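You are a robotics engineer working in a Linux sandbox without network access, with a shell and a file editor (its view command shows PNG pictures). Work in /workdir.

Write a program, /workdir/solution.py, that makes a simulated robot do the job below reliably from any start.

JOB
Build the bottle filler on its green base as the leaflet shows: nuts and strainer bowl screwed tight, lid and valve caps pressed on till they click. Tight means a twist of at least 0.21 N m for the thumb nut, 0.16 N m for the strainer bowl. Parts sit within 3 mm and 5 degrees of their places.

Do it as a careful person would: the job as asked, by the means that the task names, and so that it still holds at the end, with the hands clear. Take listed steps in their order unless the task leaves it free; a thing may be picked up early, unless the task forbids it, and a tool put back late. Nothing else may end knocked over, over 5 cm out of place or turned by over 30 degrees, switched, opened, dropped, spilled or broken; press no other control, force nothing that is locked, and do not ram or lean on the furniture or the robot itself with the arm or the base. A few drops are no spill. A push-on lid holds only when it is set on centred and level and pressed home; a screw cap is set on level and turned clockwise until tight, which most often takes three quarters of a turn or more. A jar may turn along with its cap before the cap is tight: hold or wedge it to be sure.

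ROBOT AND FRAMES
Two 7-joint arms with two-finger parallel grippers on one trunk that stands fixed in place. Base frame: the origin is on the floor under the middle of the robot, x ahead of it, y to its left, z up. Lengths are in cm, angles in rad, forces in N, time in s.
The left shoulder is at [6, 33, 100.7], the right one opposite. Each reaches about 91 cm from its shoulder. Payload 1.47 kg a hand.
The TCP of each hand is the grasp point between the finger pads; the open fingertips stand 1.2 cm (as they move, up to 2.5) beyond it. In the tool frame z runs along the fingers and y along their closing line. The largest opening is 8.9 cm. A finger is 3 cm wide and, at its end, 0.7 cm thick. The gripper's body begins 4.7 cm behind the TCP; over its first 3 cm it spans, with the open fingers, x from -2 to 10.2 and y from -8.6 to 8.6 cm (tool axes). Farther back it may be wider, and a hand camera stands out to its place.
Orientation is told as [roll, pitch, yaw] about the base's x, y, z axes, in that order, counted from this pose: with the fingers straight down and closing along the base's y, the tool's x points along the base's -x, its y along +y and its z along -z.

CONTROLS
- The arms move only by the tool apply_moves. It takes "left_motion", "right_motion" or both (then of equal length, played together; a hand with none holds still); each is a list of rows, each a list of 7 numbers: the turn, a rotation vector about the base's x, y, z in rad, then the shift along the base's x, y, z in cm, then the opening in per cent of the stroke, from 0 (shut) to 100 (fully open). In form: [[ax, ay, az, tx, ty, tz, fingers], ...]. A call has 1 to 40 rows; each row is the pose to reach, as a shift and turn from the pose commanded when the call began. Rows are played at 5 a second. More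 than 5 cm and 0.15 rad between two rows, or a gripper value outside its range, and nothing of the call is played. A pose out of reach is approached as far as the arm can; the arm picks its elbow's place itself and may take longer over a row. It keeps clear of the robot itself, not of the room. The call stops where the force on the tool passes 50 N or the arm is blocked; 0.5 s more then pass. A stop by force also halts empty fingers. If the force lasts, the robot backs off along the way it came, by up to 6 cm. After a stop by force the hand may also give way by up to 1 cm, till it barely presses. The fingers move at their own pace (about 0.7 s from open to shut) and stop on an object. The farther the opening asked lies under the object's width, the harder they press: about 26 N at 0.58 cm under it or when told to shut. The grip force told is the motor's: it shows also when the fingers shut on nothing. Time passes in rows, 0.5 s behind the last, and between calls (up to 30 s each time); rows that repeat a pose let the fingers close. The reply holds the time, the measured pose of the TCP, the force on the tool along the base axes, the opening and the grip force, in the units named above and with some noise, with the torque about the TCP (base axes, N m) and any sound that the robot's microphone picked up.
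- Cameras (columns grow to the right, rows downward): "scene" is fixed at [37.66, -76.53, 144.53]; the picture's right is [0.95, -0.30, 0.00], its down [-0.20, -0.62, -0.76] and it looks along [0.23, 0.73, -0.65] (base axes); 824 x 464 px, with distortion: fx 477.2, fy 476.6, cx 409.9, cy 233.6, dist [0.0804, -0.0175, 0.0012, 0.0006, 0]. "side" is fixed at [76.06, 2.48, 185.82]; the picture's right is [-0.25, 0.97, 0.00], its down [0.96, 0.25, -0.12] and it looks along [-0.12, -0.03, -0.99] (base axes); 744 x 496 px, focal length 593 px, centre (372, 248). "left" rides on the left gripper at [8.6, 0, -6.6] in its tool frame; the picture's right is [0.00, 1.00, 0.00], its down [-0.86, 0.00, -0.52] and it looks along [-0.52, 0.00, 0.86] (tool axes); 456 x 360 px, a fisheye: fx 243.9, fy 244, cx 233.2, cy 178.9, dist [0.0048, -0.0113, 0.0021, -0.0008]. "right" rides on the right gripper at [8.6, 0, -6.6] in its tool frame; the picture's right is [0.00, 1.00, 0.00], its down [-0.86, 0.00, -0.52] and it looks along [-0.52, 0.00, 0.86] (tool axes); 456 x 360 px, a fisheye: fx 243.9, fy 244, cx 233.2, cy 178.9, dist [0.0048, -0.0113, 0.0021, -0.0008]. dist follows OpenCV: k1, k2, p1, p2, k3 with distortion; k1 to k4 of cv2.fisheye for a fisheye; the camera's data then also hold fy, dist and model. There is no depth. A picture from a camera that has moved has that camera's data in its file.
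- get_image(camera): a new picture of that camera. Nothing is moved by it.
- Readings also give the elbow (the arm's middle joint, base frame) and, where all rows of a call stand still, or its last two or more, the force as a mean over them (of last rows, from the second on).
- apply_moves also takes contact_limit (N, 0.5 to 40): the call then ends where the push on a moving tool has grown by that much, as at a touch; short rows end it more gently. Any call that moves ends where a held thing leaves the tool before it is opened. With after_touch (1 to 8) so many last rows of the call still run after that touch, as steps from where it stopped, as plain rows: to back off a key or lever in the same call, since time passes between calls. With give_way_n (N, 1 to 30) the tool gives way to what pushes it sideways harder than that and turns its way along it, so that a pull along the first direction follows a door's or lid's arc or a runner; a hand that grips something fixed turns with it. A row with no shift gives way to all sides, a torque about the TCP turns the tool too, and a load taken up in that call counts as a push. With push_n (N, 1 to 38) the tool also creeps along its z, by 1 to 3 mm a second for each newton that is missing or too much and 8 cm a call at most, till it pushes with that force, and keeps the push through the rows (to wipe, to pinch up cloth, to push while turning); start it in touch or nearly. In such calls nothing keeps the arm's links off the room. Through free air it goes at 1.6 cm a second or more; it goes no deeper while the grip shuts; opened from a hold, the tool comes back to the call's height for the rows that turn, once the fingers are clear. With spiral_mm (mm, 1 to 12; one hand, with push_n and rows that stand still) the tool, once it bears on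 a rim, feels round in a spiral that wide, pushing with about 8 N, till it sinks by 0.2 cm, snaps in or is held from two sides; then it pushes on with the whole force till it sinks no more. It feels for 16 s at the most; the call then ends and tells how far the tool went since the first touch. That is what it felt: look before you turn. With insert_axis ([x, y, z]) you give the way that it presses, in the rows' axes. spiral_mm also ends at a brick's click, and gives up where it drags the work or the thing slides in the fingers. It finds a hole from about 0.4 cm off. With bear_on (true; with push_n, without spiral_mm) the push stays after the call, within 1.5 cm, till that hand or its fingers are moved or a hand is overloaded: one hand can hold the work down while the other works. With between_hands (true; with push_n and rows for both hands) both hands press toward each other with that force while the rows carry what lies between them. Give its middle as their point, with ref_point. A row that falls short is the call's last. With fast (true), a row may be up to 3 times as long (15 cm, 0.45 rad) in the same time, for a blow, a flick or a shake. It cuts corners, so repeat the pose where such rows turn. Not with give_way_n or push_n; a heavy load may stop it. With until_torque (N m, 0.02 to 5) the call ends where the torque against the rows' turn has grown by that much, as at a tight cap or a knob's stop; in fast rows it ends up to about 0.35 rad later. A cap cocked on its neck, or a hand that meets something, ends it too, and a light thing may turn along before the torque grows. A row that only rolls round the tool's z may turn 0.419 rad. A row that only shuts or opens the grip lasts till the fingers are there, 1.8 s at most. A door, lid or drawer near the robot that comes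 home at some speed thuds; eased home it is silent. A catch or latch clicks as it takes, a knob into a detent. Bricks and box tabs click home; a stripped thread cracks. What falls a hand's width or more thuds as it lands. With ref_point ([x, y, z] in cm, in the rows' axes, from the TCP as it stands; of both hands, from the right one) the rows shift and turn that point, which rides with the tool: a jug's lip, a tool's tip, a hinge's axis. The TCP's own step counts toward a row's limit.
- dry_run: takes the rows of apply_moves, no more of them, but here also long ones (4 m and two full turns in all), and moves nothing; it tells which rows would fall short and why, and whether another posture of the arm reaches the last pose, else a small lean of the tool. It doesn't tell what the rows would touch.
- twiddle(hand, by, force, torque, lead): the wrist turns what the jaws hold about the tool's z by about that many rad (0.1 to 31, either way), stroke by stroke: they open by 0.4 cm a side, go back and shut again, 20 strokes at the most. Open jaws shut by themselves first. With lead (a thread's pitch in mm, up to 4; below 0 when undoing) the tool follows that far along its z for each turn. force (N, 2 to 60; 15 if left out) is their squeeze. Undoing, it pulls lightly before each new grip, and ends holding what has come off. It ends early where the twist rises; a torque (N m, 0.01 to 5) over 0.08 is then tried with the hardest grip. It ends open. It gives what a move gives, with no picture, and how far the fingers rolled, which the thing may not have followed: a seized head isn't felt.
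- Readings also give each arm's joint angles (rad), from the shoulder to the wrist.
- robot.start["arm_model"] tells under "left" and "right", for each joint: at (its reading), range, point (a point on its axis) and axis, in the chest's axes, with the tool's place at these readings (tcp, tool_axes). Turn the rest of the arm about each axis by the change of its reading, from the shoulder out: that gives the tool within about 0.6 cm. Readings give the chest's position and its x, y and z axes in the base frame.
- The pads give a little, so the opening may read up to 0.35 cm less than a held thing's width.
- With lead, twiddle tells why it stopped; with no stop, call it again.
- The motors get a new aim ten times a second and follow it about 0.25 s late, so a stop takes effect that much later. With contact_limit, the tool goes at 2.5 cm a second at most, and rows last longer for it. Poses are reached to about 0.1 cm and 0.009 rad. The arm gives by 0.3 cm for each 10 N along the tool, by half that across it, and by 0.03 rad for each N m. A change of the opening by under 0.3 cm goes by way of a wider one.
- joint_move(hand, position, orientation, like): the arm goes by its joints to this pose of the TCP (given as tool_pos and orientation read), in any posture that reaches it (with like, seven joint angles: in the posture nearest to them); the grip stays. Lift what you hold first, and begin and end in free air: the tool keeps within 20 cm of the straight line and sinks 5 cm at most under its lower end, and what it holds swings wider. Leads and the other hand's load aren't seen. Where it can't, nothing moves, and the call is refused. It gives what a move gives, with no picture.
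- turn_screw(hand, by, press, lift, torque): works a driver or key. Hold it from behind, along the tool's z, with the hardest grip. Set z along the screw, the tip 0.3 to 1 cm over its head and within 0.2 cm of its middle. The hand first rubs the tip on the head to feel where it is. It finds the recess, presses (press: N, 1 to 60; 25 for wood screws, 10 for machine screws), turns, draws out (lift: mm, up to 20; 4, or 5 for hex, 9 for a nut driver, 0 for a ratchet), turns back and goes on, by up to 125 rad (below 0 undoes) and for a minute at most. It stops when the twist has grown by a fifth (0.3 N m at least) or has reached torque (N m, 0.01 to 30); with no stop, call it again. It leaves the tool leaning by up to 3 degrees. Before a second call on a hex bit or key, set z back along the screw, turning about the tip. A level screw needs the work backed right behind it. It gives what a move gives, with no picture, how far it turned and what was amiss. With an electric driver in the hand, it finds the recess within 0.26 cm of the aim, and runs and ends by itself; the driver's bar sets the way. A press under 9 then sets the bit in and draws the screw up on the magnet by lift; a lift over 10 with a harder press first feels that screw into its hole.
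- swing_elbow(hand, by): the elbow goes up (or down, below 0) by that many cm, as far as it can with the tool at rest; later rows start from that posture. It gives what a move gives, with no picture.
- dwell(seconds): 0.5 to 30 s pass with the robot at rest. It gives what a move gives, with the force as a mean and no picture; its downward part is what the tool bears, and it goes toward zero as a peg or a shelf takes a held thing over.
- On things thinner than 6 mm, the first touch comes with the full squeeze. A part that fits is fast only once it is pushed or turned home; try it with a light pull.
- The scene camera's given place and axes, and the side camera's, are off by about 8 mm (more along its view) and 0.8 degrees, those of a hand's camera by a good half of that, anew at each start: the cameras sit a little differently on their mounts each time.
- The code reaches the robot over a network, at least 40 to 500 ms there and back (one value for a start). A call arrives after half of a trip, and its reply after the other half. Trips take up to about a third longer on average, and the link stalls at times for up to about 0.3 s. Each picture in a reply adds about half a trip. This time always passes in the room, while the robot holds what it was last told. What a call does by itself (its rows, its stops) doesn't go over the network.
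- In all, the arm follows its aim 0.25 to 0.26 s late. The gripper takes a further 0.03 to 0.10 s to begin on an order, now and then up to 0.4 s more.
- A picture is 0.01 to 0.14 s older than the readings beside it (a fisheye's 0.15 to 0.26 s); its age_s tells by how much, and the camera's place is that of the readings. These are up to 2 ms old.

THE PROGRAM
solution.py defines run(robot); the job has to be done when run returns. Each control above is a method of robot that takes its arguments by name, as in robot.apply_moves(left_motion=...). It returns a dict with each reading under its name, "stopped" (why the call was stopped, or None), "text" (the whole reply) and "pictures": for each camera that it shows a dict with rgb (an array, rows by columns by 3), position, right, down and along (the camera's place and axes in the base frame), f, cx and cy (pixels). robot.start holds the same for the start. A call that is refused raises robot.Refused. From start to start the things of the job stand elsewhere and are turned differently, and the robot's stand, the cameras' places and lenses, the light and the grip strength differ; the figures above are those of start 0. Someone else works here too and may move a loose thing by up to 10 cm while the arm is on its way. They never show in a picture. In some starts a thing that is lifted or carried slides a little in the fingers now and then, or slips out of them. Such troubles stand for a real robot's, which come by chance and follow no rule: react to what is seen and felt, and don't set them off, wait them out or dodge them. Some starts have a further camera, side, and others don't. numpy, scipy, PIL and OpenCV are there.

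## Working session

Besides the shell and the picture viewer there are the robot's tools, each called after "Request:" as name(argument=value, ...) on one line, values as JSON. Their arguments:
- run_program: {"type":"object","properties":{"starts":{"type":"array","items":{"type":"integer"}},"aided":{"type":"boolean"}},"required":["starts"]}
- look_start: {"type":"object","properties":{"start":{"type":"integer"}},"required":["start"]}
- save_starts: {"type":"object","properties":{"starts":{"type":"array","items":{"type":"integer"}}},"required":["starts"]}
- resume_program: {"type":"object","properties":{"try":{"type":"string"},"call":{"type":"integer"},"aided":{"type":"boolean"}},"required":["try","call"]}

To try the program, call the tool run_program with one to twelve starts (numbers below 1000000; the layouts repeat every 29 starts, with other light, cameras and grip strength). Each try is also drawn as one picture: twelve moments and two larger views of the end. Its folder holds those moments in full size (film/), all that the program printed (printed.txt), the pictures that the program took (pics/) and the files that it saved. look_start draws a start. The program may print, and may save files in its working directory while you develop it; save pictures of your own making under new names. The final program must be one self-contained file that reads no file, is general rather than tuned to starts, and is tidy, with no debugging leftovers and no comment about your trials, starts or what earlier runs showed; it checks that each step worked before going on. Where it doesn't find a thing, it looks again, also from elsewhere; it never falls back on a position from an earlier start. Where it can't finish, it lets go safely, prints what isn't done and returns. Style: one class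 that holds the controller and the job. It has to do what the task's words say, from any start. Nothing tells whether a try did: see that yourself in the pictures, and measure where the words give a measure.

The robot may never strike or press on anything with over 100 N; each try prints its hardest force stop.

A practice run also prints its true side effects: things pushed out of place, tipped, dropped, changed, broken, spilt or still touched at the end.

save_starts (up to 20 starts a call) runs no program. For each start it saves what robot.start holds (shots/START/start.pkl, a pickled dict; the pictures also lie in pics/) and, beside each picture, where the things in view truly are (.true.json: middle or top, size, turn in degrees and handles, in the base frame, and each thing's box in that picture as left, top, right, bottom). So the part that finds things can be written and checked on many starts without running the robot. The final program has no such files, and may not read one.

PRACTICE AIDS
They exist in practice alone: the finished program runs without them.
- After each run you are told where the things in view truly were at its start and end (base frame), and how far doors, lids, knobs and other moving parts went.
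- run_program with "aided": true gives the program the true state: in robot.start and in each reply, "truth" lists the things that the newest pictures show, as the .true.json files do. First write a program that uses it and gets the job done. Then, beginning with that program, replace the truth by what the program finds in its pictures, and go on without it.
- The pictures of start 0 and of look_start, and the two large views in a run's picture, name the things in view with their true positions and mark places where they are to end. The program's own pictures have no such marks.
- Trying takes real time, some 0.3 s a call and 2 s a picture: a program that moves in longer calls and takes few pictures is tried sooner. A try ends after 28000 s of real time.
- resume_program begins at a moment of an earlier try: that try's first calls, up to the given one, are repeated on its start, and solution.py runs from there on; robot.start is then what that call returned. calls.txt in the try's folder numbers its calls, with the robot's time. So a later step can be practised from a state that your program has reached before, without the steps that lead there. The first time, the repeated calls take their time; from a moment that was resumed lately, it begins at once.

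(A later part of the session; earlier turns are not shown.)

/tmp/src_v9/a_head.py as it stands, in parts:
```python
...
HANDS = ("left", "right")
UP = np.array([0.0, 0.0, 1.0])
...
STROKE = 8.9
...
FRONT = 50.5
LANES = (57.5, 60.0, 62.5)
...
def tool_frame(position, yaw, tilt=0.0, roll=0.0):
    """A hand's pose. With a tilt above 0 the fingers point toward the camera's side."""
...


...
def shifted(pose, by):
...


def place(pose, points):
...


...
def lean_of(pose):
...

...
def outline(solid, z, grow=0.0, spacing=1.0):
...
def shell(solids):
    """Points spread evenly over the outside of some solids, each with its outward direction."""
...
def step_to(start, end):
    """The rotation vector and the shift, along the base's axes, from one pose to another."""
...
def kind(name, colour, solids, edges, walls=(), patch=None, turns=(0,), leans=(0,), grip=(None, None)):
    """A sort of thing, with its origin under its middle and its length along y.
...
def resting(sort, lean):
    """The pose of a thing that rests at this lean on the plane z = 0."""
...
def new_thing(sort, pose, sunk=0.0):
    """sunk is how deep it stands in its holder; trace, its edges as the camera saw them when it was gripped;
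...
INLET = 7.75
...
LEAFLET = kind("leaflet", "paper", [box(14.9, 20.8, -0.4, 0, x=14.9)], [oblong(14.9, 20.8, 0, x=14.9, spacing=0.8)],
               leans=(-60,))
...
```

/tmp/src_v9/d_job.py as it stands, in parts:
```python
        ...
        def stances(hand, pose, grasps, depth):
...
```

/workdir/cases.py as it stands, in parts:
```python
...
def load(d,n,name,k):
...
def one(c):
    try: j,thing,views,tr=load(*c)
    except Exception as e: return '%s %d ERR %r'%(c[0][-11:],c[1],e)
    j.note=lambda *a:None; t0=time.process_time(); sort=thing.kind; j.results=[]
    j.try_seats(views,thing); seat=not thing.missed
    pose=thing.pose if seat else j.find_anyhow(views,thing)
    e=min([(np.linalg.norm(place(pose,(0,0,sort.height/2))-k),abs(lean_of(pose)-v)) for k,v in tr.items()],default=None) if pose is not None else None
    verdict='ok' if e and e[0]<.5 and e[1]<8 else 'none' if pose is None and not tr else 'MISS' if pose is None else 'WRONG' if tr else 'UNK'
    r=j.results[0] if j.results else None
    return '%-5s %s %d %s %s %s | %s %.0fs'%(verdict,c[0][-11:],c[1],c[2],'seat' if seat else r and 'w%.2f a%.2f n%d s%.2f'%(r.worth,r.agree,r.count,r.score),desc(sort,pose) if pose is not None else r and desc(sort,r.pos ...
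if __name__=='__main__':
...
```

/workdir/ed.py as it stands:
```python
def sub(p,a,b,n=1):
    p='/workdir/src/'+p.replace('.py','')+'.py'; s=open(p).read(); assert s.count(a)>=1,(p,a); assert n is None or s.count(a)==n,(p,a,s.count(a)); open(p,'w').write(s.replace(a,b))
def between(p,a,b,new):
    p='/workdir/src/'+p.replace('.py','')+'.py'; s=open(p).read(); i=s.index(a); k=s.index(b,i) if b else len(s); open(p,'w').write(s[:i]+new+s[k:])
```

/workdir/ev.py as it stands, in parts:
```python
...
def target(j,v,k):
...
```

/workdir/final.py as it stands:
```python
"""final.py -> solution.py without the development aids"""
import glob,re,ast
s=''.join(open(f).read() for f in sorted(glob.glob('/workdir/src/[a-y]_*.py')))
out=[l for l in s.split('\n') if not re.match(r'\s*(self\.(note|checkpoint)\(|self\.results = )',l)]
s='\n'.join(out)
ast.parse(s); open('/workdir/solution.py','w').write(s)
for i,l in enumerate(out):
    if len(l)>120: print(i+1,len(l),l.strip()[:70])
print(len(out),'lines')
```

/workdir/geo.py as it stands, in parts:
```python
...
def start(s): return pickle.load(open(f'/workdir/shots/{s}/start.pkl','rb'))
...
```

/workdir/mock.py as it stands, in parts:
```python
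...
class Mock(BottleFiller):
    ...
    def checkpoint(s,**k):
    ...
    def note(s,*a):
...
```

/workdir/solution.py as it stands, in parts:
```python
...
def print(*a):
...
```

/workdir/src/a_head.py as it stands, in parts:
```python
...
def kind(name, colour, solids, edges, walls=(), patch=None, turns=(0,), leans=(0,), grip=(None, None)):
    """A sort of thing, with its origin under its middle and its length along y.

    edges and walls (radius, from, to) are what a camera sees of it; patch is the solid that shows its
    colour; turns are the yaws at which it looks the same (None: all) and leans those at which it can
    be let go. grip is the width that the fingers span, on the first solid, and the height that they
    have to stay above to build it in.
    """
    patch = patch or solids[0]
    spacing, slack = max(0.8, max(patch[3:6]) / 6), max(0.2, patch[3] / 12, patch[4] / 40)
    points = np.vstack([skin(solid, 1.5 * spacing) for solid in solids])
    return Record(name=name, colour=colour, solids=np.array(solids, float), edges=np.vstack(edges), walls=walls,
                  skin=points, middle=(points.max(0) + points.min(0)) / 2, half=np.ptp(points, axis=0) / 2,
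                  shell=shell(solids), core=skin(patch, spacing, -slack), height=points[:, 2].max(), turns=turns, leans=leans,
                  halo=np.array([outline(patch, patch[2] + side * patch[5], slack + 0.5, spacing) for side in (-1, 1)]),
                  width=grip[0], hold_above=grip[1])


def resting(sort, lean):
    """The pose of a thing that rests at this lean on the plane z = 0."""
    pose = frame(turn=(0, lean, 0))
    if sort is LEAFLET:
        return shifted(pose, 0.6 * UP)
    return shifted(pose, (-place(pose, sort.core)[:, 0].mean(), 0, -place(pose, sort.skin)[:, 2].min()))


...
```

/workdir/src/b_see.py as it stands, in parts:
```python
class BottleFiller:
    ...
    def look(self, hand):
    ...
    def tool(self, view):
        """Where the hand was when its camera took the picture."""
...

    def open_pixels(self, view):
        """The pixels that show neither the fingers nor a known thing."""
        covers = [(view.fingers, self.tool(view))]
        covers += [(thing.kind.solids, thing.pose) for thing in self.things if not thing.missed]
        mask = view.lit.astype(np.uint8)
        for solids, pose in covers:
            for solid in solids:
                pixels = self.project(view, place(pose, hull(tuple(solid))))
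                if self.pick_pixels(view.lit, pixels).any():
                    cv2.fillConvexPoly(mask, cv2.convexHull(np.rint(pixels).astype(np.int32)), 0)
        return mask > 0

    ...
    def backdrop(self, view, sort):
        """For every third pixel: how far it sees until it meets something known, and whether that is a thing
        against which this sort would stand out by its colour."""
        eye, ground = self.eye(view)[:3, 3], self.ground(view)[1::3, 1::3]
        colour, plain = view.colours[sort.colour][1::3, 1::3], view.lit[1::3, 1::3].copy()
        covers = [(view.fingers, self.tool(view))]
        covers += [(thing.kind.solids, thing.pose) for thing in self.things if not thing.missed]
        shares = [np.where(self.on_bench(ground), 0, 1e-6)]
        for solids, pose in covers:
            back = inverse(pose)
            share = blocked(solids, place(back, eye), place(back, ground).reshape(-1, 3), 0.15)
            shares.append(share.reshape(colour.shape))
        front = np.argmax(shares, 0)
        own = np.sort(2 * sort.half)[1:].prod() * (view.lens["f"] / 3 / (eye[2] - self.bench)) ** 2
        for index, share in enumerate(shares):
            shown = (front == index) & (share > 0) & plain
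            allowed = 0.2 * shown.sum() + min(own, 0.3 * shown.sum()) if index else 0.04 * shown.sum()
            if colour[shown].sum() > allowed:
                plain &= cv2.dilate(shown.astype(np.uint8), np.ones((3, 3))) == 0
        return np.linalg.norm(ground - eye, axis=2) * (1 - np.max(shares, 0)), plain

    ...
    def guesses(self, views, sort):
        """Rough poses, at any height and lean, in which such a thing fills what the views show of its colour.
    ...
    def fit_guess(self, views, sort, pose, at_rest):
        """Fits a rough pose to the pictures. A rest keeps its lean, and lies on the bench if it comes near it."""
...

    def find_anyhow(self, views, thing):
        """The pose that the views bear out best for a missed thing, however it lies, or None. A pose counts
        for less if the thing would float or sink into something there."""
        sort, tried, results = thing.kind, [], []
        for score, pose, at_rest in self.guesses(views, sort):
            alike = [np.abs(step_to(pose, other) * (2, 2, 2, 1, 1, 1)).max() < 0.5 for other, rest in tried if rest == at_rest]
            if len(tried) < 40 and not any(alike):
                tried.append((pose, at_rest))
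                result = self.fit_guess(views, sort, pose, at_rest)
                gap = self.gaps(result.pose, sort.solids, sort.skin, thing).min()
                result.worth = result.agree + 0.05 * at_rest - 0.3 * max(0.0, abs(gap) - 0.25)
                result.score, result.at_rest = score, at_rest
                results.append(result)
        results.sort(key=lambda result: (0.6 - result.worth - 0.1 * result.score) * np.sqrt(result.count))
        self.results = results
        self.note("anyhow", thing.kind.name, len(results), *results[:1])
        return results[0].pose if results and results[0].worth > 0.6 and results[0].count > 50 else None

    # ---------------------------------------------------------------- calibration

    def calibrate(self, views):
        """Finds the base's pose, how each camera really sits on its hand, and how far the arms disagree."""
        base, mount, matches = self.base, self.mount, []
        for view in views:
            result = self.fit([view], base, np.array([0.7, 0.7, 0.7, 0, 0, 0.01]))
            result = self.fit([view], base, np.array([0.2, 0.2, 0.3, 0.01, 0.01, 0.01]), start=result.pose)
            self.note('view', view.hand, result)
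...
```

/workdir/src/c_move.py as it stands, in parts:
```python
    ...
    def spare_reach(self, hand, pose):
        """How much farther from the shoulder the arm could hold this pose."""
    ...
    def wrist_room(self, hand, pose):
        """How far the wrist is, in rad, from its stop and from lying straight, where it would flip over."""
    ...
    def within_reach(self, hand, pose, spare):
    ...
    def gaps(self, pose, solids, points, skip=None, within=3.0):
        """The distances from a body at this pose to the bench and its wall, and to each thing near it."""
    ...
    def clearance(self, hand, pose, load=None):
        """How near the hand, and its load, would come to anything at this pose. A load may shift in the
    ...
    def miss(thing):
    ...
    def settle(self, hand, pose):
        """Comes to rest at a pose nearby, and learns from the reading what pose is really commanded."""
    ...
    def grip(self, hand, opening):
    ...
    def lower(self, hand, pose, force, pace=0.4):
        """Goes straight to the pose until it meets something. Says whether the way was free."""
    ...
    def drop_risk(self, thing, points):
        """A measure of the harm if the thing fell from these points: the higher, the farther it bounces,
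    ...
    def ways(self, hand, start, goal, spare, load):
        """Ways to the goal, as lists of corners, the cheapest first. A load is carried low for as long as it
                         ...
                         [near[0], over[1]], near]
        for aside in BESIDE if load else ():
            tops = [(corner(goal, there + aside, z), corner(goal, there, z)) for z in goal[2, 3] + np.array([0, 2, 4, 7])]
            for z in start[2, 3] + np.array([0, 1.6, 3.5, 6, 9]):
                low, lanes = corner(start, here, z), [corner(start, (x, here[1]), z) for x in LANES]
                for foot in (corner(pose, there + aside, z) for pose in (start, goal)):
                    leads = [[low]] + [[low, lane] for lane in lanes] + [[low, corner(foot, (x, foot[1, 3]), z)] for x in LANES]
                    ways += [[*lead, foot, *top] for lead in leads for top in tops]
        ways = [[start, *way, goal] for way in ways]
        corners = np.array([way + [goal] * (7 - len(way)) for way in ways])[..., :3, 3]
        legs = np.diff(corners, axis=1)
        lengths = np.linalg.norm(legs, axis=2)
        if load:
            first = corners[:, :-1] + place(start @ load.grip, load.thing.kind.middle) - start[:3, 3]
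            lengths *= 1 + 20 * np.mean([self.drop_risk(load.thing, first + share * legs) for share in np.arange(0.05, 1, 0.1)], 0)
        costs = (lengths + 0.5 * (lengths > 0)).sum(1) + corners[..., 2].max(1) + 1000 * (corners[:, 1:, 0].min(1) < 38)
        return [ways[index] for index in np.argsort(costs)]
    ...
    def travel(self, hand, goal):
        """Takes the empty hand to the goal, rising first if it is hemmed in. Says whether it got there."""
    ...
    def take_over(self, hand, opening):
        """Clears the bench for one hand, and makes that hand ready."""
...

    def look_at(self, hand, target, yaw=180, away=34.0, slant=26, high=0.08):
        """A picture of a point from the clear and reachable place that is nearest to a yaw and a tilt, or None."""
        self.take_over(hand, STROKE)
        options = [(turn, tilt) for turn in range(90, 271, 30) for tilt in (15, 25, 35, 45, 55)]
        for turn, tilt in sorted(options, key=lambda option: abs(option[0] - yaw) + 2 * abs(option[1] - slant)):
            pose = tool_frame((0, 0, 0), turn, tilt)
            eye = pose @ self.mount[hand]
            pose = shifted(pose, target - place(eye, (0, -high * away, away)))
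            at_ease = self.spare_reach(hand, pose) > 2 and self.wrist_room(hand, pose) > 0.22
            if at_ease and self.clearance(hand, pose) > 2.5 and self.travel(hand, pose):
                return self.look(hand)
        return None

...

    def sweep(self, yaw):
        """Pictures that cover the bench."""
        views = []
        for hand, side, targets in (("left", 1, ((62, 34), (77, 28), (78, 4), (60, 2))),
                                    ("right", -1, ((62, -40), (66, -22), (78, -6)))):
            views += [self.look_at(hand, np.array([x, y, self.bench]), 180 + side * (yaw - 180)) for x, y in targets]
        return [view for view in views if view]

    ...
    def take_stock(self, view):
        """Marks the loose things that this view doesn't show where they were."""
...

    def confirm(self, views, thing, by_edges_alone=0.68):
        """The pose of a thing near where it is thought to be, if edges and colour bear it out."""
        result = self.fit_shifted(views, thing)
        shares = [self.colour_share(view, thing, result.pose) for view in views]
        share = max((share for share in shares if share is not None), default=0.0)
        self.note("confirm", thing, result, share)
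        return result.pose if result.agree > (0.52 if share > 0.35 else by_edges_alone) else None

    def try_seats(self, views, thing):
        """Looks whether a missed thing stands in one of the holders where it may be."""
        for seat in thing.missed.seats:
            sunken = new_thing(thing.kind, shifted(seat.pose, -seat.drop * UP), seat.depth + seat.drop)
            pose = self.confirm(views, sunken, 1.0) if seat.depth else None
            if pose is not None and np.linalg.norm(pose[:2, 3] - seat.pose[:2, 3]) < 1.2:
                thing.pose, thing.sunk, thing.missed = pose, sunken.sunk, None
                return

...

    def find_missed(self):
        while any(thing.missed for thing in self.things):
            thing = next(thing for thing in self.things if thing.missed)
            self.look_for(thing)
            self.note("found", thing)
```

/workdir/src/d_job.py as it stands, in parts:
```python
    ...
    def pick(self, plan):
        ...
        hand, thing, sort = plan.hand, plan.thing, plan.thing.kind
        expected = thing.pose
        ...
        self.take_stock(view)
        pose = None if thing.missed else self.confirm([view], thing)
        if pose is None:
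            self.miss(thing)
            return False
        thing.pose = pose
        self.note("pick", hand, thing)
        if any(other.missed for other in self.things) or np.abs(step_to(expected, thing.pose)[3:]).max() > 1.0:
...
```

```bash
cd /workdir; cat > /tmp/e2.py <<'EOF'
import sys; sys.path.insert(0,'/workdir')
from ed import *
between('c_move','''    def try_seats(''','''    def find_missed(''','''    def look_near(self, thing, at, away):
        """Looks for a missed thing round a point. Gives its likeliest pose, if any, and says if that is sure."""
        views = self.look_round(np.array([np.clip(at[0], FRONT + 5, FRONT + 30), at[1], self.bench + 2]), away)
        for view in views:
            self.take_stock(view)
        self.note("CASE", thing, len(views))
        self.checkpoint()
        return self.best_find(views, thing, at)

    def best_find(self, views, thing, at):
        found = self.find_in_seats(views, thing)
        if not any(find.sure for find in found):
            found += self.find_anyhow(views, thing)
        for find in found:
            find.middle = place(find.pose, thing.kind.middle)[:2]
            find.sure &= np.linalg.norm(find.middle - at) < 9
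        return max(found, key=lambda find: find.worth, default=None)

    def look_for(self, thing):
        """Looks for a missed thing round where it was, then farther and farther off. What shows only faintly,
        or at the edge of the pictures, is looked at again from near by."""
        places = [(x, y) for x in (59, 79) for y in (-40, -14, 12, 36)]
        for at in [thing.missed.near] + sorted(places, key=lambda at: np.linalg.norm(at - thing.missed.near)):
            found = self.look_near(thing, at, 27.0)
            for away in (22.0, 31.0):
                if found and not found.sure:
                    before, found = found, self.look_near(thing, found.middle, away)
                    if found and np.linalg.norm(found.middle - before.middle) < 0.7:
                        found.sure = True
            if found and found.sure:
                thing.pose, thing.sunk, thing.missed = found.pose, found.sunk, None
                return
        raise RuntimeError("can't find the " + thing.kind.name)

''')
sub('c_move','''    def confirm(self, views, thing, by_edges_alone=0.68):
        """The pose of a thing near where it is thought to be, if edges and colour bear it out."""''','''    def confirm(self, views, thing, by_edges_alone=0.68):
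        """The fit of a thing near where it is thought to be, if edges and colour bear it out."""''')
sub('c_move','return result.pose if result.agree > (0.52','return result if result.agree > (0.52')
sub('c_move','''    def look_near(self''','''    def find_in_seats(self, views, thing):
        """The fits of a missed thing in those holders where it may be and where the views show it."""
        found = []
        for seat in thing.missed.seats:
            sunken = new_thing(thing.kind, shifted(seat.pose, -seat.drop * UP), seat.depth + seat.drop)
            result = self.confirm(views, sunken, 1.0) if seat.depth else None
            if result and np.linalg.norm(result.pose[:2, 3] - seat.pose[:2, 3]) < 1.2:
                found.append(Record(pose=result.pose, sunk=sunken.sunk, worth=result.agree + 0.15, sure=result.agree > 0.7))
        return found

    def look_near(self''')
sub('d_job','''        pose = None if thing.missed else self.confirm([view], thing)
        if pose is None:
            self.miss(thing)
            return False
        thing.pose = pose
''','''        seen = None if thing.missed else self.confirm([view], thing)
        if seen is None:
            self.miss(thing)
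            return False
        thing.pose = seen.pose
''')
between('b_see','''    def find_anyhow(''','''    # ---------------------------------------------------------------- calibration''','''    def find_anyhow(self, views, thing):
        """The fit that the views bear out best for a missed thing, however it lies, if there is one. A pose
        counts for less if the thing would float or sink into something there."""
        sort, tried, found = thing.kind, {False: [], True: []}, []
        for score, pose, at_rest in self.guesses(views, sort):
            alike = (np.abs(step_to(pose, other) * (2, 2, 2, 1, 1, 1)).max() < 0.5 for other in tried[at_rest])
            if len(found) < 40 and not any(alike):
                tried[at_rest].append(pose)
                result = self.fit_guess(views, sort, pose, at_rest)
                gap = self.gaps(result.pose, sort.solids, sort.skin, thing).min()
                worth = result.agree + 0.05 * at_rest - 0.3 * max(0.0, abs(gap) - 0.25)
                weight = (worth + 0.1 * score - 0.6) * np.sqrt(result.count)
                found.append(Record(pose=result.pose, sunk=0.0, worth=worth, weight=weight, sure=weight > 5.5))
                self.note("candidate", found[-1].__dict__.update(agree=result.agree, count=result.count, score=score))
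        found.sort(key=lambda find: -find.weight)
        self.results = found
        self.note("anyhow", thing.kind.name, len(found), *found[:1])
        return [find for find in found[:1] if find.worth > 0.6 and find.weight > 1]

''')
sub('b_see','''        covers = [(view.fingers, self.tool(view))]
        covers += [(thing.kind.solids, thing.pose) for thing in self.things if not thing.missed]
        shares = [np.where''','''        covers = self.covers(view)
        shares = [np.where''')
sub('b_see','''            if colour[shown].sum() > allowed:''','''            if colour[shown].sum() > allowed or (index and covers[index - 1][0] is LEAFLET.solids):''')
sub('b_see','''    def open_pixels(self, view):
        """The pixels that show neither the fingers nor a known thing."""
        covers = [(view.fingers, self.tool(view))]
        covers += [(thing.kind.solids, thing.pose) for thing in self.things if not thing.missed]
        mask = view.lit.astype(np.uint8)
        for solids, pose in covers:''','''    def covers(self, view):
        """The solids of the fingers and of all known things, each with their pose."""
        things = [(thing.kind.solids, thing.pose) for thing in self.things if not thing.missed]
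        return [(view.fingers, self.tool(view))] + things

    def open_pixels(self, view):
        """The pixels that show neither the fingers nor a known thing."""
        mask = view.lit.astype(np.uint8)
        for solids, pose in self.covers(view):''')
between('c_move','''    def look_at(self''','''    def sweep(''','''    def look_at(self, hand, target, yaw=180, away=34.0, slant=26, high=0.08, taken=()):
        """A picture of a point from the clear and reachable place that is nearest to a yaw and a tilt, and
        unlike those of the pictures taken; or None."""
        self.take_over(hand, STROKE)
        options = [(turn, tilt) for turn in range(90, 271, 30) for tilt in (15, 25, 35, 45, 55)]
        for turn, tilt in sorted(options, key=lambda option: abs(option[0] - yaw) + 2 * abs(option[1] - slant)):
            pose = tool_frame((0, 0, 0), turn, tilt)
            eye = pose @ self.mount[hand]
            pose = shifted(pose, target - place(eye, (0, -high * away, away)))
            is_new = all(np.linalg.norm(step_to(view.told, pose)[:3]) > 0.3 for view in taken)
            at_ease = self.spare_reach(hand, pose) > 2 and self.wrist_room(hand, pose) > 0.22
            if is_new and at_ease and self.clearance(hand, pose) > 2.5 and self.travel(hand, pose):
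                return self.look(hand)
        return None

    def look_round(self, target, away):
        """Pictures of a point from above and, at a slant, from three sides."""
        hand, views = "left" if target[1] > 0 else "right", []
        for yaw, slant, high in ((180, 25, 0.08), (90, 55, 0.25), (180, 55, 0.25), (270, 55, 0.25)):
            views += filter(None, [self.look_at(hand, target, yaw, away, slant, high, views)])
        return views

''')
s=open('/workdir/cases.py').read()
s=s.replace("""    j.try_seats(views,thing); seat=not thing.missed
    pose=thing.pose if seat else j.find_anyhow(views,thing)
""","""    at=np.mean([place(j.eye(v),(0,-4,27))[:2] for v in views],0); f=j.best_find(views,thing,at); pose=f.pose if f else None; seat=bool(f and f.sunk)
""").replace("'w%.2f a%.2f n%d s%.2f'%(r.worth,r.agree,r.count,r.score)","'W%.1f w%.2f a%.2f n%d s%.2f'%(r.weight,r.worth,r.agree,r.count,r.score)").replace("%(verdict,c[0]","%(verdict+('!' if f and f.sure else ''),c[0]").replace("if verdict!='ok' else ''","if verdict!='ok' and len(tr)<3 else ''")
open('/workdir/cases.py','w').write(s)
EOF
python3 /tmp/e2.py; grep -n "confirm(" src/*.py; export OMP_NUM_THREADS=1 OPENBLAS_NUM_THREADS=1; time python3 cases.py '030_*,027_*,028_*' 'start5[34]|start4[0139]|start48 (111|171|501|577|646|663)'
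```

```text
src/c_move.py:336:                if share is not None and share < 0.2 and self.confirm([view], thing) is None:
src/c_move.py:340:    def confirm(self, views, thing, by_edges_alone=0.68):
src/c_move.py:353:            result = self.confirm(views, sunken, 1.0) if seat.depth else None
src/d_job.py:153:        seen = None if thing.missed else self.confirm([view], thing)
ok!   030_start53 84 drip pan W11.1 w0.92 a0.92 n680 s1.04 [70.6  1.9 76.4] head -14 lean 1 |  22s
ok    030_start53 97 drip pan W9.5 w0.93 a0.88 n539 s0.79 [70.7  1.9 76.5] head 0 lean 0 |  24s
ok!   030_start53 116 drip pan W11.9 w0.96 a0.96 n680 s1.00 [70.6  1.8 76.5] head 6 lean 2 |  15s
ok    030_start53 150 thumb nut W8.1 w0.95 a0.92 n325 s1.02 [70.7 22.7 74.9] head 0 lean 0 |  18s
ok    030_start53 178 column W5.1 w0.82 a0.77 n460 s0.16 [ 63.5 -28.7  82.5] head 0 lean 0 |  37s
WRONG 030_start53 206 column W3.5 w0.72 a0.76 n334 s0.75 [ 62.7 -24.3  76.9] head -169 lean 109 | {(63.5, -24.2, 77.2): 110} 17s
MISS  030_start53 222 column W-1.5 w0.45 a0.57 n293 s0.65 [ 62.1 -25.4  76.4] head -171 lean 107 | {(63.5, -24.2, 77.2): 110} 17s
ok    030_start53 235 column W6.7 w0.85 a0.86 n429 s0.71 [ 63.6 -24.1  77.1] head -169 lean 110 |  20s
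MISS  030_start53 251 column W-2.2 w0.42 a0.52 n441 s0.74 [ 63.4 -24.6  77.9] head -168 lean 111 | {(63.5, -24.2, 77.2): 110} 12s
ok!   030_start54 84 drip pan W9.7 w0.87 a0.93 n680 s1.04 [69.5  4.5 76.5] head -75 lean 4 |  21s
ok!   030_start54 120 thumb nut W8.0 w0.92 a0.87 n351 s1.05 [63.  15.3 74.8] head 0 lean 0 |  26s
WRONG! 030_start54 176 column W5.7 w0.83 a0.80 n356 s0.74 [ 75.4 -14.1  75.2] head -90 lean 90 | {(75.4, -10.1, 75.2): 90} 18s
ok!   030_start54 212 manifold W8.8 w0.88 a0.83 n707 s0.51 [58.7 -0.9 75.8] head -165 lean 90 |  17s
MISS  030_start54 632 thumb nut W0.5 w0.58 a0.67 n279 s0.52 [69.9  4.4 77.1] head -60 lean 90 | {(70.1, 4.1, 77.1): 43} 18s
WRONG 030_start54 653 thumb nut W1.9 w0.70 a0.65 n147 s0.62 [65.5 -9.4 77.4] head 170 lean 90 | {(70.1, 4.1, 77.1): 43} 30s
MISS  030_start54 674 thumb nut W-0.0 w0.51 a0.69 n206 s0.83 [80.6 57.7 76.8] head -92 lean 160 | {(70.1, 4.1, 77.1): 43} 20s
MISS  030_start54 694 thumb nut W-3.0 w0.36 a0.54 n275 s0.61 [70.1  4.1 76.9] head 88 lean 85 | {(70.1, 4.1, 77.1): 43} 11s
ok!   027_start40 111 bottle nest W14.2 w0.99 a0.94 n903 s0.77 [57.5 28.2 75.3] head 0 lean 0 |  15s
ok    027_start40 195 bottle W9.9 w0.90 a0.90 n612 s1.01 [78.3  8.7 75.6] head 0 lean 92 |  17s
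ok!   027_start40 217 bottle W9.7 w0.89 a0.89 n628 s0.98 [78.4  8.8 75.6] head 0 lean 92 |  14s
ok!   027_start41 96 drip pan W9.9 w0.88 a0.88 n680 s1.04 [69.5 -1.1 76.2] head -55 lean 2 |  22s
ok!   027_start41 328 column seat [ 73.  -22.5  83.1] head 0 lean 0 |  1s
ok!   027_start43 127 bottle nest W11.1 w0.87 a0.82 n892 s1.06 [64.1 40.2 75.4] head 0 lean 0 |  20s
ok!   028_start48 111 bottle nest W14.0 w0.99 a0.94 n830 s0.96 [65.8 31.2 75.4] head 0 lean 0 |  24s
ok    028_start48 171 bottle W8.4 w0.89 a0.84 n597 s0.60 [82.  38.6 75.5] head 141 lean 90 |  18s
MISS  028_start48 501 thumb nut W-0.1 w0.53 a0.48 n128 s0.61 [ 49.3 -18.7  75.5] head 56 lean 90 | {(-66.8, 136.4, 0.8): 180} 35s
WRONG 028_start48 577 thumb nut W4.2 w0.89 a0.84 n147 s0.57 [ 57.6 -26.7  78.8] head -79 lean 180 | {(-66.8, 136.4, 0.8): 180} 19s
MISS  028_start48 646 thumb nut None None | {(-66.8, 136.4, 0.8): 180} 10s
MISS  028_start48 663 thumb nut None None | {(-66.8, 136.4, 0.8): 180} 11s
ok!   028_start49 365 thumb nut W8.1 w0.94 a0.89 n346 s1.00 [60.3 23.5 74.9] head 0 lean 0 |  22s
real	5m17.506s
user	8m16.313s
sys	1m32.034s
```

```bash
cd /workdir; python3 final.py; python3 - <<'EOF'
for i,l in enumerate(open('/workdir/solution.py').read().split('\n')):
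    if len(l)>120: print(i+1,l)
EOF
```

```text
232 123 return shifted(pose, (side * beyond[0] - pad[0, 0], 0, max(height - pa
254 126 shell=shell(solids), core=skin(patch, spacing, -slack), height=points[
764 132 rank, bins = score(turn, middle), angles[:, 0] + angles[:, 1] // 30 * 
873 124 for index in np.flatnonzero(((middles + halves)[..., 0] > low).all(1) 
977 129 return (0.015 + 0.08 * over) * bounce + ndtr((FRONT + 1 - x) / bounce)
995 122 tops = [(corner(goal, there + aside, z), corner(goal, there, z)) for z
999 128 leads = [[low]] + [[low, lane] for lane in lanes] + [[low, corner(foot
1007 131 lengths *= 1 + 20 * np.mean([self.drop_risk(load.thing, first + share 
1030 123 ways, margins = self.ways(hand, start, goal, spare, None if any_way el
1177 124 found.append(Record(pose=result.pose, sunk=sunken.sunk, worth=result.a
1263 121 cost = 0.5 * max(0.0, 3 - spare) ** 2 + 50 * max(0.0, 0.35 - room) ** 
1309 128 cost = take[:, None] + stances(hand, seat.pose, grasps, seat.depth) + 
1310 122 cost += whim * (self.random.random() + self.random.random((len(yaws), 
1326 122 if room > 3.0 and (x < 62 or abs(y) > 24) and (away > 4 or abs(lean_of
1376 122 if not (self.settle(hand, self.within_reach(hand, shifted(pose, above)
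1675 126 yield "strainer bowl", partial(self.add, BOWL, MANIFOLD, INLET, INLET,
1686 121 views = [self.look_at(hand, place(self.base.pose, (0, y, 12)), 180, 28
1722 lines
232     return shifted(pose, (side * beyond[0] - pad[0, 0], 0, max(height - pad[beyond > 0, 2].mean(), low - pad[:, 2].min())))
254                   shell=shell(solids), core=skin(patch, spacing, -slack), height=points[:, 2].max(), turns=turns, leans=leans,
764             rank, bins = score(turn, middle), angles[:, 0] + angles[:, 1] // 30 * (sort.turns is not None or angles[:, 0] % 180 > 0)
873         for index in np.flatnonzero(((middles + halves)[..., 0] > low).all(1) & ((middles - halves)[..., 0] < high).all(1)):
977         return (0.015 + 0.08 * over) * bounce + ndtr((FRONT + 1 - x) / bounce) + 0.5 * ndtr((x - FRONT - 24) / bounce) * (y < 20)
995             tops = [(corner(goal, there + aside, z), corner(goal, there, z)) for z in goal[2, 3] + np.array([0, 2, 4, 7])]
999                     leads = [[low]] + [[low, lane] for lane in lanes] + [[low, corner(foot, (x, foot[1, 3]), z)] for x in LANES]
1007             lengths *= 1 + 20 * np.mean([self.drop_risk(load.thing, first + share * legs) for share in np.arange(0.05, 1, 0.1)], 0)
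1030         ways, margins = self.ways(hand, start, goal, spare, None if any_way else load), (2.7, 2.0, 1.0, 0.6)[load is None:]
1177                 found.append(Record(pose=result.pose, sunk=sunken.sunk, worth=result.agree + 0.15, sure=result.agree > 0.7))
1263         cost = 0.5 * max(0.0, 3 - spare) ** 2 + 50 * max(0.0, 0.35 - room) ** 2 + abs(yaw - 180) / 300 + (roll / 10) ** 2
1309                 cost = take[:, None] + stances(hand, seat.pose, grasps, seat.depth) + np.minimum(turn, 360 - turn) / 300 + price
1310                 cost += whim * (self.random.random() + self.random.random((len(yaws), 1)) + self.random.random(len(yaws)))
1326                 if room > 3.0 and (x < 62 or abs(y) > 24) and (away > 4 or abs(lean_of(rest) - lean_of(thing.pose)) > 30):
1376         if not (self.settle(hand, self.within_reach(hand, shifted(pose, above), 0.3)) and self.lower(hand, pose, 8, 0.5)):
1675         yield "strainer bowl", partial(self.add, BOWL, MANIFOLD, INLET, INLET, 3.15, 0.65, slack=0.35, screw=(0.24, 0.2, 0.6))
1686         views = [self.look_at(hand, place(self.base.pose, (0, y, 12)), 180, 28.0, 55) for hand, y in zip(HANDS, (6, -6))]
```

```bash
cd /workdir; cat > /tmp/e3.py <<'EOF'
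import sys; sys.path.insert(0,'/workdir')
from ed import *
sub('a_head','''    return shifted(pose, (side * beyond[0] - pad[0, 0], 0, max(height - pad[beyond > 0, 2].mean(), low - pad[:, 2].min())))''',
'''    level = max(height - pad[beyond > 0, 2].mean(), low - pad[:, 2].min())
    return shifted(pose, (side * beyond[0] - pad[0, 0], 0, level))''')
between('a_head','''    return Record(name=name''','''def resting(''','''    halo = np.array([outline(patch, patch[2] + side * patch[5], slack + 0.5, spacing) for side in (-1, 1)])
    return Record(name=name, colour=colour, solids=np.array(solids, float), edges=np.vstack(edges), walls=walls,
                  skin=points, middle=(points.max(0) + points.min(0)) / 2, half=np.ptp(points, axis=0) / 2,
                  height=points[:, 2].max(), shell=shell(solids), core=skin(patch, spacing, -slack), halo=halo,
                  turns=turns, leans=leans, width=grip[0], hold_above=grip[1])


''')
sub('b_see','''            rank, bins = score(turn, middle), angles[:, 0] + angles[:, 1] // 30 * (sort.turns is not None or angles[:, 0] % 180 > 0)
''','''            rank, (lean, yaw) = score(turn, middle), angles.T
            bins = lean + yaw // 30 * (sort.turns is not None or lean % 180 > 0)
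''')
sub('c_move','''        for index in np.flatnonzero(((middles + halves)[..., 0] > low).all(1) & ((middles - halves)[..., 0] < high).all(1)):
''','''        overlaps = ((middles + halves)[..., 0] > low) & ((middles - halves)[..., 0] < high)
        for index in np.flatnonzero(overlaps.all(1)):
''')
sub('c_move','''        return (0.015 + 0.08 * over) * bounce + ndtr((FRONT + 1 - x) / bounce) + 0.5 * ndtr((x - FRONT - 24) / bounce) * (y < 20)
''','''        past_edge, behind = ndtr((FRONT + 1 - x) / bounce), ndtr((x - FRONT - 24) / bounce) * (y < 20)
        return (0.015 + 0.08 * over) * bounce + past_edge + 0.5 * behind
''')
between('c_move','''            tops = [(corner(''','''        ways = [[start, *way''','''            beside = there + aside
            tops = [(corner(goal, beside, z), corner(goal, there, z)) for z in goal[2, 3] + np.array([0, 2, 4, 7])]
            for z in start[2, 3] + np.array([0, 1.6, 3.5, 6, 9]):
                low, lanes = corner(start, here, z), [corner(start, (x, here[1]), z) for x in LANES]
                for foot in (corner(pose, beside, z) for pose in (start, goal)):
                    bends = lanes + [corner(foot, (x, foot[1, 3]), z) for x in LANES]
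                    leads = [[low]] + [[low, bend] for bend in bends]
                    ways += [[*lead, foot, *top] for lead in leads for top in tops]
''')
sub('c_move','''            lengths *= 1 + 20 * np.mean([self.drop_risk(load.thing, first + share * legs) for share in np.arange(0.05, 1, 0.1)], 0)
''','''            risks = [self.drop_risk(load.thing, first + share * legs) for share in np.arange(0.05, 1, 0.1)]
            lengths *= 1 + 20 * np.mean(risks, 0)
''')
sub('c_move','''        ways, margins = self.ways(hand, start, goal, spare, None if any_way else load), (2.7, 2.0, 1.0, 0.6)[load is None:]
''','''        ways = self.ways(hand, start, goal, spare, None if any_way else load)
        margins = (2.7, 2.0, 1.0, 0.6) if load else (2.0, 1.0, 0.6)
''')
sub('c_move','''                found.append(Record(pose=result.pose, sunk=sunken.sunk, worth=result.agree + 0.15, sure=result.agree > 0.7))
''','''                found.append(Record(pose=result.pose, sunk=sunken.sunk, worth=result.agree + 0.15,
                                    sure=result.agree > 0.7))
''')
sub('d_job','''        cost = 0.5 * max(0.0, 3 - spare) ** 2 + 50 * max(0.0, 0.35 - room) ** 2 + abs(yaw - 180) / 300 + (roll / 10) ** 2
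''','''        cost = 0.5 * max(0.0, 3 - spare) ** 2 + 50 * max(0.0, 0.35 - room) ** 2
        cost += abs(yaw - 180) / 300 + (roll / 10) ** 2
''')
sub('d_job','''                cost = take[:, None] + stances(hand, seat.pose, grasps, seat.depth) + np.minimum(turn, 360 - turn) / 300 + price
                cost += whim * (self.random.random() + self.random.random((len(yaws), 1)) + self.random.random(len(yaws)))
''','''                cost = price + take[:, None] + stances(hand, seat.pose, grasps, seat.depth)
                cost += np.minimum(turn, 360 - turn) / 300
                cost += whim * sum(self.random.random(shape) for shape in (1, (len(yaws), 1), len(yaws)))
''')
sub('d_job','''                if room > 3.0 and (x < 62 or abs(y) > 24) and (away > 4 or abs(lean_of(rest) - lean_of(thing.pose)) > 30):
''','''                is_change = away > 4 or abs(lean_of(rest) - lean_of(thing.pose)) > 30
                if room > 3.0 and (x < 62 or abs(y) > 24) and is_change:
''')
sub('d_job','''        if not (self.settle(hand, self.within_reach(hand, shifted(pose, above), 0.3)) and self.lower(hand, pose, 8, 0.5)):
''','''        over = self.within_reach(hand, shifted(pose, above), 0.3)
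        if not (self.settle(hand, over) and self.lower(hand, pose, 8, 0.5)):
''')
sub('d_job','''INLET, INLET, 3.15, 0.65, slack=0.35, screw=(0.24, 0.2, 0.6))''','''INLET, INLET, 3.15, 0.65, slack=0.35,
                                       screw=(0.24, 0.2, 0.6))''')
sub('d_job','''        views = [self.look_at(hand, place(self.base.pose, (0, y, 12)), 180, 28.0, 55) for hand, y in zip(HANDS, (6, -6))]
''','''        targets = place(self.base.pose, [(0, 6, 12), (0, -6, 12)])
        views = [self.look_at(hand, target, 180, 28.0, 55) for hand, target in zip(HANDS, targets)]
''')
EOF
python3 /tmp/e3.py; python3 final.py; python3 build.py
```

```text
1737 lines
```

Request:
run_program(starts=[55,56,57,58,59,60], aided=true)

```text
start 55: the program ran to its end; ended at 1512 s after 659 calls; force stops 0; side effects: none; picture: runs/031_start55/film.png
truly, at the start (base frame, cm): drip pan middle [55.9, 30.0, 74.9], turned -89.0 degrees; bottle nest middle [65.0, 31.3, 75.4], turned -91.0 degrees; sample bottle middle [76.2, 36.0, 78.1], turned -112.0 degrees; sample bottle middle [77.2, 28.8, 78.1], turned -85.0 degrees; sample bottle middle [78.0, 23.3, 78.1], turned -57.0 degrees; filler column middle [73.0, -22.5, 83.1], turned -90.0 degrees; filler column middle [73.0, -27.7, 83.1], turned -90.0 degrees; manifold middle [57.9, -2.7, 75.9], turned -82.0 degrees; filling spout middle [73.0, -32.7, 79.3], turned -90.0 degrees; filling spout middle [73.0, -37.5, 79.3], turned -90.0 degrees; filling spout middle [73.0, -42.3, 79.3], turned -90.0 degrees; strainer middle [56.1, -29.5, 75.9], turned -85.0 degrees; thumb nut middle [81.6, 14.5, 74.8], turned -126.0 degrees; thumb nut middle [84.7, -2.8, 74.8], turned -81.0 degrees; valve cap middle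 [67.1, -24.3, 75.0], turned -69.0 degrees; valve cap middle [63.0, -30.5, 75.0], turned -80.0 degrees
truly, at the end (base frame, cm): drip pan middle [69.5, -2.5, 75.9], turned -90.0 degrees; bottle nest middle [69.5, -2.6, 76.8], turned -91.0 degrees; sample bottle middle [69.5, -8.2, 79.9], turned -142.0 degrees; sample bottle middle [69.5, -2.6, 79.9], turned -86.0 degrees; sample bottle middle [69.6, 2.9, 79.9], turned -107.0 degrees; filler column middle [69.5, -12.5, 83.5], turned -92.0 degrees; filler column middle [69.5, 14.5, 83.5], turned 179.0 degrees; manifold middle [69.6, 1.0, 89.9], turned -90.0 degrees; filling spout middle [69.6, 3.0, 88.9], turned -90.0 degrees; filling spout middle [69.5, -2.6, 88.9], turned -101.0 degrees; filling spout middle [69.6, -8.0, 88.9], turned -50.0 degrees; strainer middle [69.6, 8.8, 94.4], turned -117.0 degrees; thumb nut middle [69.5, -12.5, 91.4], turned -114.0 degrees; thumb nut middle [69.5, 14.5, 91.4], turned -147.0 degrees; valve cap middle [69.6, -8.0, 93.0], turned 10.0 degrees; valve cap middle [69.5, -2.6, 93.0], turned -80.0 degrees
Done: the bottle filler is built.
cpu 210.914886389 sim 1512.1 calls 659

start 56: the program ran to its end; ended at 1998 s after 809 calls; force stops 0; side effects: none; picture: runs/031_start56/film.png
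truly, at the start (base frame, cm): drip pan middle [55.8, 29.0, 74.9], turned -86.0 degrees; bottle nest middle [67.4, 35.5, 75.4], turned -94.0 degrees; sample bottle middle [79.9, 37.5, 78.1], turned -107.0 degrees; sample bottle middle [78.3, 25.1, 78.1], turned -104.0 degrees; sample bottle middle [72.9, 24.1, 78.1], turned -95.0 degrees; filler column middle [73.0, -22.5, 83.1], turned -90.0 degrees; filler column middle [73.0, -27.7, 83.1], turned -90.0 degrees; manifold middle [57.4, -0.8, 75.9], turned -77.0 degrees; filling spout middle [73.0, -32.7, 79.3], turned -90.0 degrees; filling spout middle [73.0, -37.5, 79.3], turned -90.0 degrees; filling spout middle [73.0, -42.3, 79.3], turned -90.0 degrees; strainer middle [56.3, -31.5, 75.9], turned -113.0 degrees; thumb nut middle [78.3, 17.4, 74.8], turned -73.0 degrees; thumb nut middle [82.6, -1.6, 74.8], turned -66.0 degrees; valve cap middle [66.5, -25.1, 75.0], turned -69.0 degrees; valve cap middle [62.4, -31.0, 75.0], turned -89.0 degrees
truly, at the end (base frame, cm): drip pan middle [69.4, -2.4, 75.9], turned -90.0 degrees; bottle nest middle [69.4, -2.5, 76.8], turned -90.0 degrees; sample bottle middle [69.5, -8.0, 79.9], turned -139.0 degrees; sample bottle middle [69.5, 3.0, 79.9], turned -154.0 degrees; sample bottle middle [69.5, -2.4, 79.9], turned -145.0 degrees; filler column middle [69.5, -12.5, 83.5], turned -92.0 degrees; filler column middle [69.5, 14.5, 83.5], turned 179.0 degrees; manifold middle [69.5, 1.0, 89.9], turned -90.0 degrees; filling spout middle [69.5, 2.9, 88.9], turned -79.0 degrees; filling spout middle [69.5, -2.5, 88.9], turned -100.0 degrees; filling spout middle [69.5, -8.0, 88.9], turned -55.0 degrees; strainer middle [69.4, 8.7, 94.4], turned -135.0 degrees; thumb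 nut middle [69.5, -12.5, 91.4], turned -81.0 degrees; thumb nut middle [69.5, 14.5, 91.4], turned -21.0 degrees; valve cap middle [69.5, -8.0, 93.0], turned 107.0 degrees; valve cap middle [69.5, 2.9, 93.0], turned -76.0 degrees
The thumb nut slipped out of the fingers.
The valve cap slipped out of the fingers.
Done: the bottle filler is built.
cpu 299.76564416 sim 1997.5 calls 809

start 57: the program ran to its end; ended at 2125 s after 785 calls; force stops 0; side effects: none; picture: runs/031_start57/film.png
truly, at the start (base frame, cm): drip pan middle [57.0, 31.0, 74.9], turned -101.0 degrees; bottle nest middle [66.8, 31.1, 75.4], turned -88.0 degrees; sample bottle middle [75.2, 39.5, 78.1], turned -60.0 degrees; sample bottle middle [81.8, 23.7, 78.1], turned -81.0 degrees; sample bottle middle [74.2, 23.9, 78.1], turned -114.0 degrees; filler column middle [73.0, -22.5, 83.1], turned -90.0 degrees; filler column middle [73.0, -27.7, 83.1], turned -90.0 degrees; manifold middle [57.0, -0.5, 75.9], turned -87.0 degrees; filling spout middle [73.0, -32.7, 79.3], turned -90.0 degrees; filling spout middle [73.0, -37.5, 79.3], turned -90.0 degrees; filling spout middle [73.0, -42.3, 79.3], turned -90.0 degrees; strainer middle [54.5, -33.0, 75.9], turned -98.0 degrees; thumb nut middle [79.2, 11.0, 74.8], turned -53.0 degrees; thumb nut middle [81.3, -1.5, 74.8], turned -72.0 degrees; valve cap middle [65.4, -18.5, 75.0], turned -106.0 degrees; valve cap middle [64.2, -24.8, 75.0], turned -68.0 degrees
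truly, at the end (base frame, cm): drip pan middle [69.5, -2.6, 75.9], turned -90.0 degrees; bottle nest middle [69.4, -2.5, 76.8], turned -90.0 degrees; sample bottle middle [69.5, -8.1, 79.9], turned -91.0 degrees; sample bottle middle [69.5, 3.0, 79.9], turned -141.0 degrees; sample bottle middle [69.5, -2.6, 79.9], turned -155.0 degrees; filler column middle [69.5, -12.5, 83.5], turned -92.0 degrees; filler column middle [69.5, 14.5, 83.5], turned 179.0 degrees; manifold middle [69.5, 1.1, 89.9], turned -90.0 degrees; filling spout middle [69.5, 3.0, 88.9], turned -90.0 degrees; filling spout middle [69.6, -2.4, 88.9], turned -101.0 degrees; filling spout middle [69.5, -8.0, 88.9], turned -40.0 degrees; strainer middle [69.5, 8.8, 94.4], turned -117.0 degrees; thumb nut middle [69.5, -12.5, 91.4], turned -117.0 degrees; thumb nut middle [69.5, 14.5, 91.4], turned -134.0 degrees; valve cap middle [69.5, -8.0, 93.0], turned -116.0 degrees; valve cap middle [69.5, 3.0, 93.0], turned -67.0 degrees
The thumb nut slipped out of the fingers.
The valve cap slipped out of the fingers.
Done: the bottle filler is built.
cpu 337.456088488 sim 2124.8 calls 785

start 58: the program ran to its end; ended at 1703 s after 747 calls; force stops 0; side effects: none; picture: runs/031_start58/film.png
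truly, at the start (base frame, cm): drip pan middle [57.9, 32.0, 74.9], turned -90.0 degrees; bottle nest middle [65.6, 28.0, 75.4], turned -89.0 degrees; sample bottle middle [75.2, 40.5, 78.1], turned -56.0 degrees; sample bottle middle [72.9, 30.6, 78.1], turned -89.0 degrees; sample bottle middle [74.5, 22.8, 78.1], turned -90.0 degrees; filler column middle [73.0, -22.5, 83.1], turned -90.0 degrees; filler column middle [73.0, -27.7, 83.1], turned -90.0 degrees; manifold middle [56.5, 1.2, 75.9], turned -87.0 degrees; filling spout middle [73.0, -32.7, 79.3], turned -90.0 degrees; filling spout middle [73.0, -37.5, 79.3], turned -90.0 degrees; filling spout middle [73.0, -42.3, 79.3], turned -90.0 degrees; strainer middle [56.3, -32.5, 75.9], turned -75.0 degrees; thumb nut middle [80.9, -1.6, 74.8], turned -95.0 degrees; thumb nut middle [78.2, 5.4, 74.8], turned -98.0 degrees; valve cap middle [62.7, -26.0, 75.0], turned -90.0 degrees; valve cap middle [64.4, -33.4, 75.0], turned -93.0 degrees
truly, at the end (base frame, cm): drip pan middle [69.4, -2.5, 75.9], turned -90.0 degrees; bottle nest middle [69.5, -2.4, 76.8], turned 90.0 degrees; sample bottle middle [69.6, -7.9, 79.9], turned -86.0 degrees; sample bottle middle [69.5, 3.0, 79.9], turned -118.0 degrees; sample bottle middle [69.5, -2.4, 79.9], turned -131.0 degrees; filler column middle [69.5, -12.5, 83.5], turned -91.0 degrees; filler column middle [69.5, 14.5, 83.5], turned 179.0 degrees; manifold middle [69.5, 1.0, 89.9], turned -90.0 degrees; filling spout middle [69.5, 3.0, 88.9], turned -89.0 degrees; filling spout middle [69.5, -2.5, 88.9], turned -100.0 degrees; filling spout middle [69.5, -8.0, 88.9], turned -52.0 degrees; strainer middle [69.5, 8.8, 94.4], turned -93.0 degrees; thumb nut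 middle [69.5, 14.5, 91.4], turned -142.0 degrees; thumb nut middle [69.5, -12.5, 91.4], turned -107.0 degrees; valve cap middle [69.5, 3.0, 93.0], turned -131.0 degrees; valve cap middle [69.5, -8.0, 93.0], turned -53.0 degrees
The column slipped out of the fingers.
The valve cap slipped out of the fingers.
Done: the bottle filler is built.
cpu 255.029484331 sim 1702.8 calls 747

start 59: the program ran to its end; ended at 1595 s after 667 calls; force stops 0; side effects: none; picture: runs/031_start59/film.png
truly, at the start (base frame, cm): drip pan middle [57.6, 27.5, 74.9], turned -96.0 degrees; bottle nest middle [67.8, 27.6, 75.4], turned -91.0 degrees; sample bottle middle [75.7, 40.2, 78.1], turned -110.0 degrees; sample bottle middle [75.0, 32.0, 78.1], turned -121.0 degrees; sample bottle middle [78.4, 24.5, 78.1], turned -97.0 degrees; filler column middle [73.0, -22.5, 83.1], turned -90.0 degrees; filler column middle [73.0, -27.7, 83.1], turned -90.0 degrees; manifold middle [55.8, 2.3, 75.9], turned -85.0 degrees; filling spout middle [73.0, -32.7, 79.3], turned -90.0 degrees; filling spout middle [73.0, -37.5, 79.3], turned -90.0 degrees; filling spout middle [73.0, -42.3, 79.3], turned -90.0 degrees; strainer middle [57.1, -30.2, 75.9], turned -82.0 degrees; thumb nut middle [79.9, 10.6, 74.8], turned -108.0 degrees; thumb nut middle [79.1, -0.4, 74.8], turned -112.0 degrees; valve cap middle [66.1, -24.8, 75.0], turned -103.0 degrees; valve cap middle [64.9, -32.0, 75.0], turned -84.0 degrees
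truly, at the end (base frame, cm): drip pan middle [69.6, -2.4, 75.9], turned -90.0 degrees; bottle nest middle [69.6, -2.4, 76.8], turned -90.0 degrees; sample bottle middle [69.6, -2.4, 79.9], turned -150.0 degrees; sample bottle middle [69.6, 3.1, 79.9], turned -152.0 degrees; sample bottle middle [69.6, -8.0, 79.9], turned -118.0 degrees; filler column middle [69.5, -12.5, 83.5], turned -92.0 degrees; filler column middle [69.5, 14.5, 83.5], turned 178.0 degrees; manifold middle [69.6, 1.1, 89.9], turned -90.0 degrees; filling spout middle [69.5, 3.1, 88.9], turned -90.0 degrees; filling spout middle [69.5, -2.4, 88.9], turned -99.0 degrees; filling spout middle [69.5, -8.0, 88.9], turned -39.0 degrees; strainer middle [69.5, 8.8, 94.4], turned -101.0 degrees; thumb nut middle [69.5, -12.5, 91.4], turned -106.0 degrees; thumb nut middle [69.5, 14.5, 91.4], turned -146.0 degrees; valve cap middle [69.5, -8.0, 93.0], turned -43.0 degrees; valve cap middle [69.5, -2.4, 93.0], turned -53.0 degrees
Done: the bottle filler is built.
cpu 214.001238866 sim 1594.7 calls 667

start 60: the program ran to its end; ended at 1563 s after 636 calls; force stops 0; side effects: none; picture: runs/031_start60/film.png
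truly, at the start (base frame, cm): drip pan middle [56.9, 32.2, 74.9], turned -87.0 degrees; bottle nest middle [65.4, 31.6, 75.4], turned -97.0 degrees; sample bottle middle [73.2, 42.8, 78.1], turned -93.0 degrees; sample bottle middle [77.9, 30.3, 78.1], turned -61.0 degrees; sample bottle middle [75.1, 22.9, 78.1], turned -91.0 degrees; filler column middle [73.0, -22.5, 83.1], turned -90.0 degrees; filler column middle [73.0, -27.7, 83.1], turned -90.0 degrees; manifold middle [55.4, 4.0, 75.9], turned -93.0 degrees; filling spout middle [73.0, -32.7, 79.3], turned -90.0 degrees; filling spout middle [73.0, -37.5, 79.3], turned -90.0 degrees; filling spout middle [73.0, -42.3, 79.3], turned -90.0 degrees; strainer middle [58.9, -31.4, 75.9], turned -113.0 degrees; thumb nut middle [82.4, 15.1, 74.8], turned -122.0 degrees; thumb nut middle [83.1, -1.6, 74.8], turned -77.0 degrees; valve cap middle [63.8, -20.4, 75.0], turned -82.0 degrees; valve cap middle [67.0, -28.8, 75.0], turned -83.0 degrees
truly, at the end (base frame, cm): drip pan middle [69.5, -2.6, 75.9], turned -90.0 degrees; bottle nest middle [69.5, -2.6, 76.8], turned -90.0 degrees; sample bottle middle [69.5, -8.1, 79.9], turned -123.0 degrees; sample bottle middle [69.5, 2.9, 79.9], turned -101.0 degrees; sample bottle middle [69.5, -2.6, 79.9], turned -92.0 degrees; filler column middle [69.5, -12.5, 83.5], turned -92.0 degrees; filler column middle [69.5, 14.5, 83.5], turned 179.0 degrees; manifold middle [69.6, 1.1, 89.9], turned -90.0 degrees; filling spout middle [69.6, 3.1, 88.9], turned -90.0 degrees; filling spout middle [69.7, -2.4, 88.9], turned -102.0 degrees; filling spout middle [69.6, -7.9, 88.9], turned -40.0 degrees; strainer middle [69.6, 8.8, 94.4], turned -123.0 degrees; thumb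 nut middle [69.5, -12.5, 91.4], turned -110.0 degrees; thumb nut middle [69.5, 14.5, 91.4], turned -146.0 degrees; valve cap middle [69.6, -7.9, 93.0], turned -12.0 degrees; valve cap middle [69.7, -2.4, 93.0], turned -33.0 degrees
Done: the bottle filler is built.
cpu 182.556348672 sim 1563.2 calls 636
```

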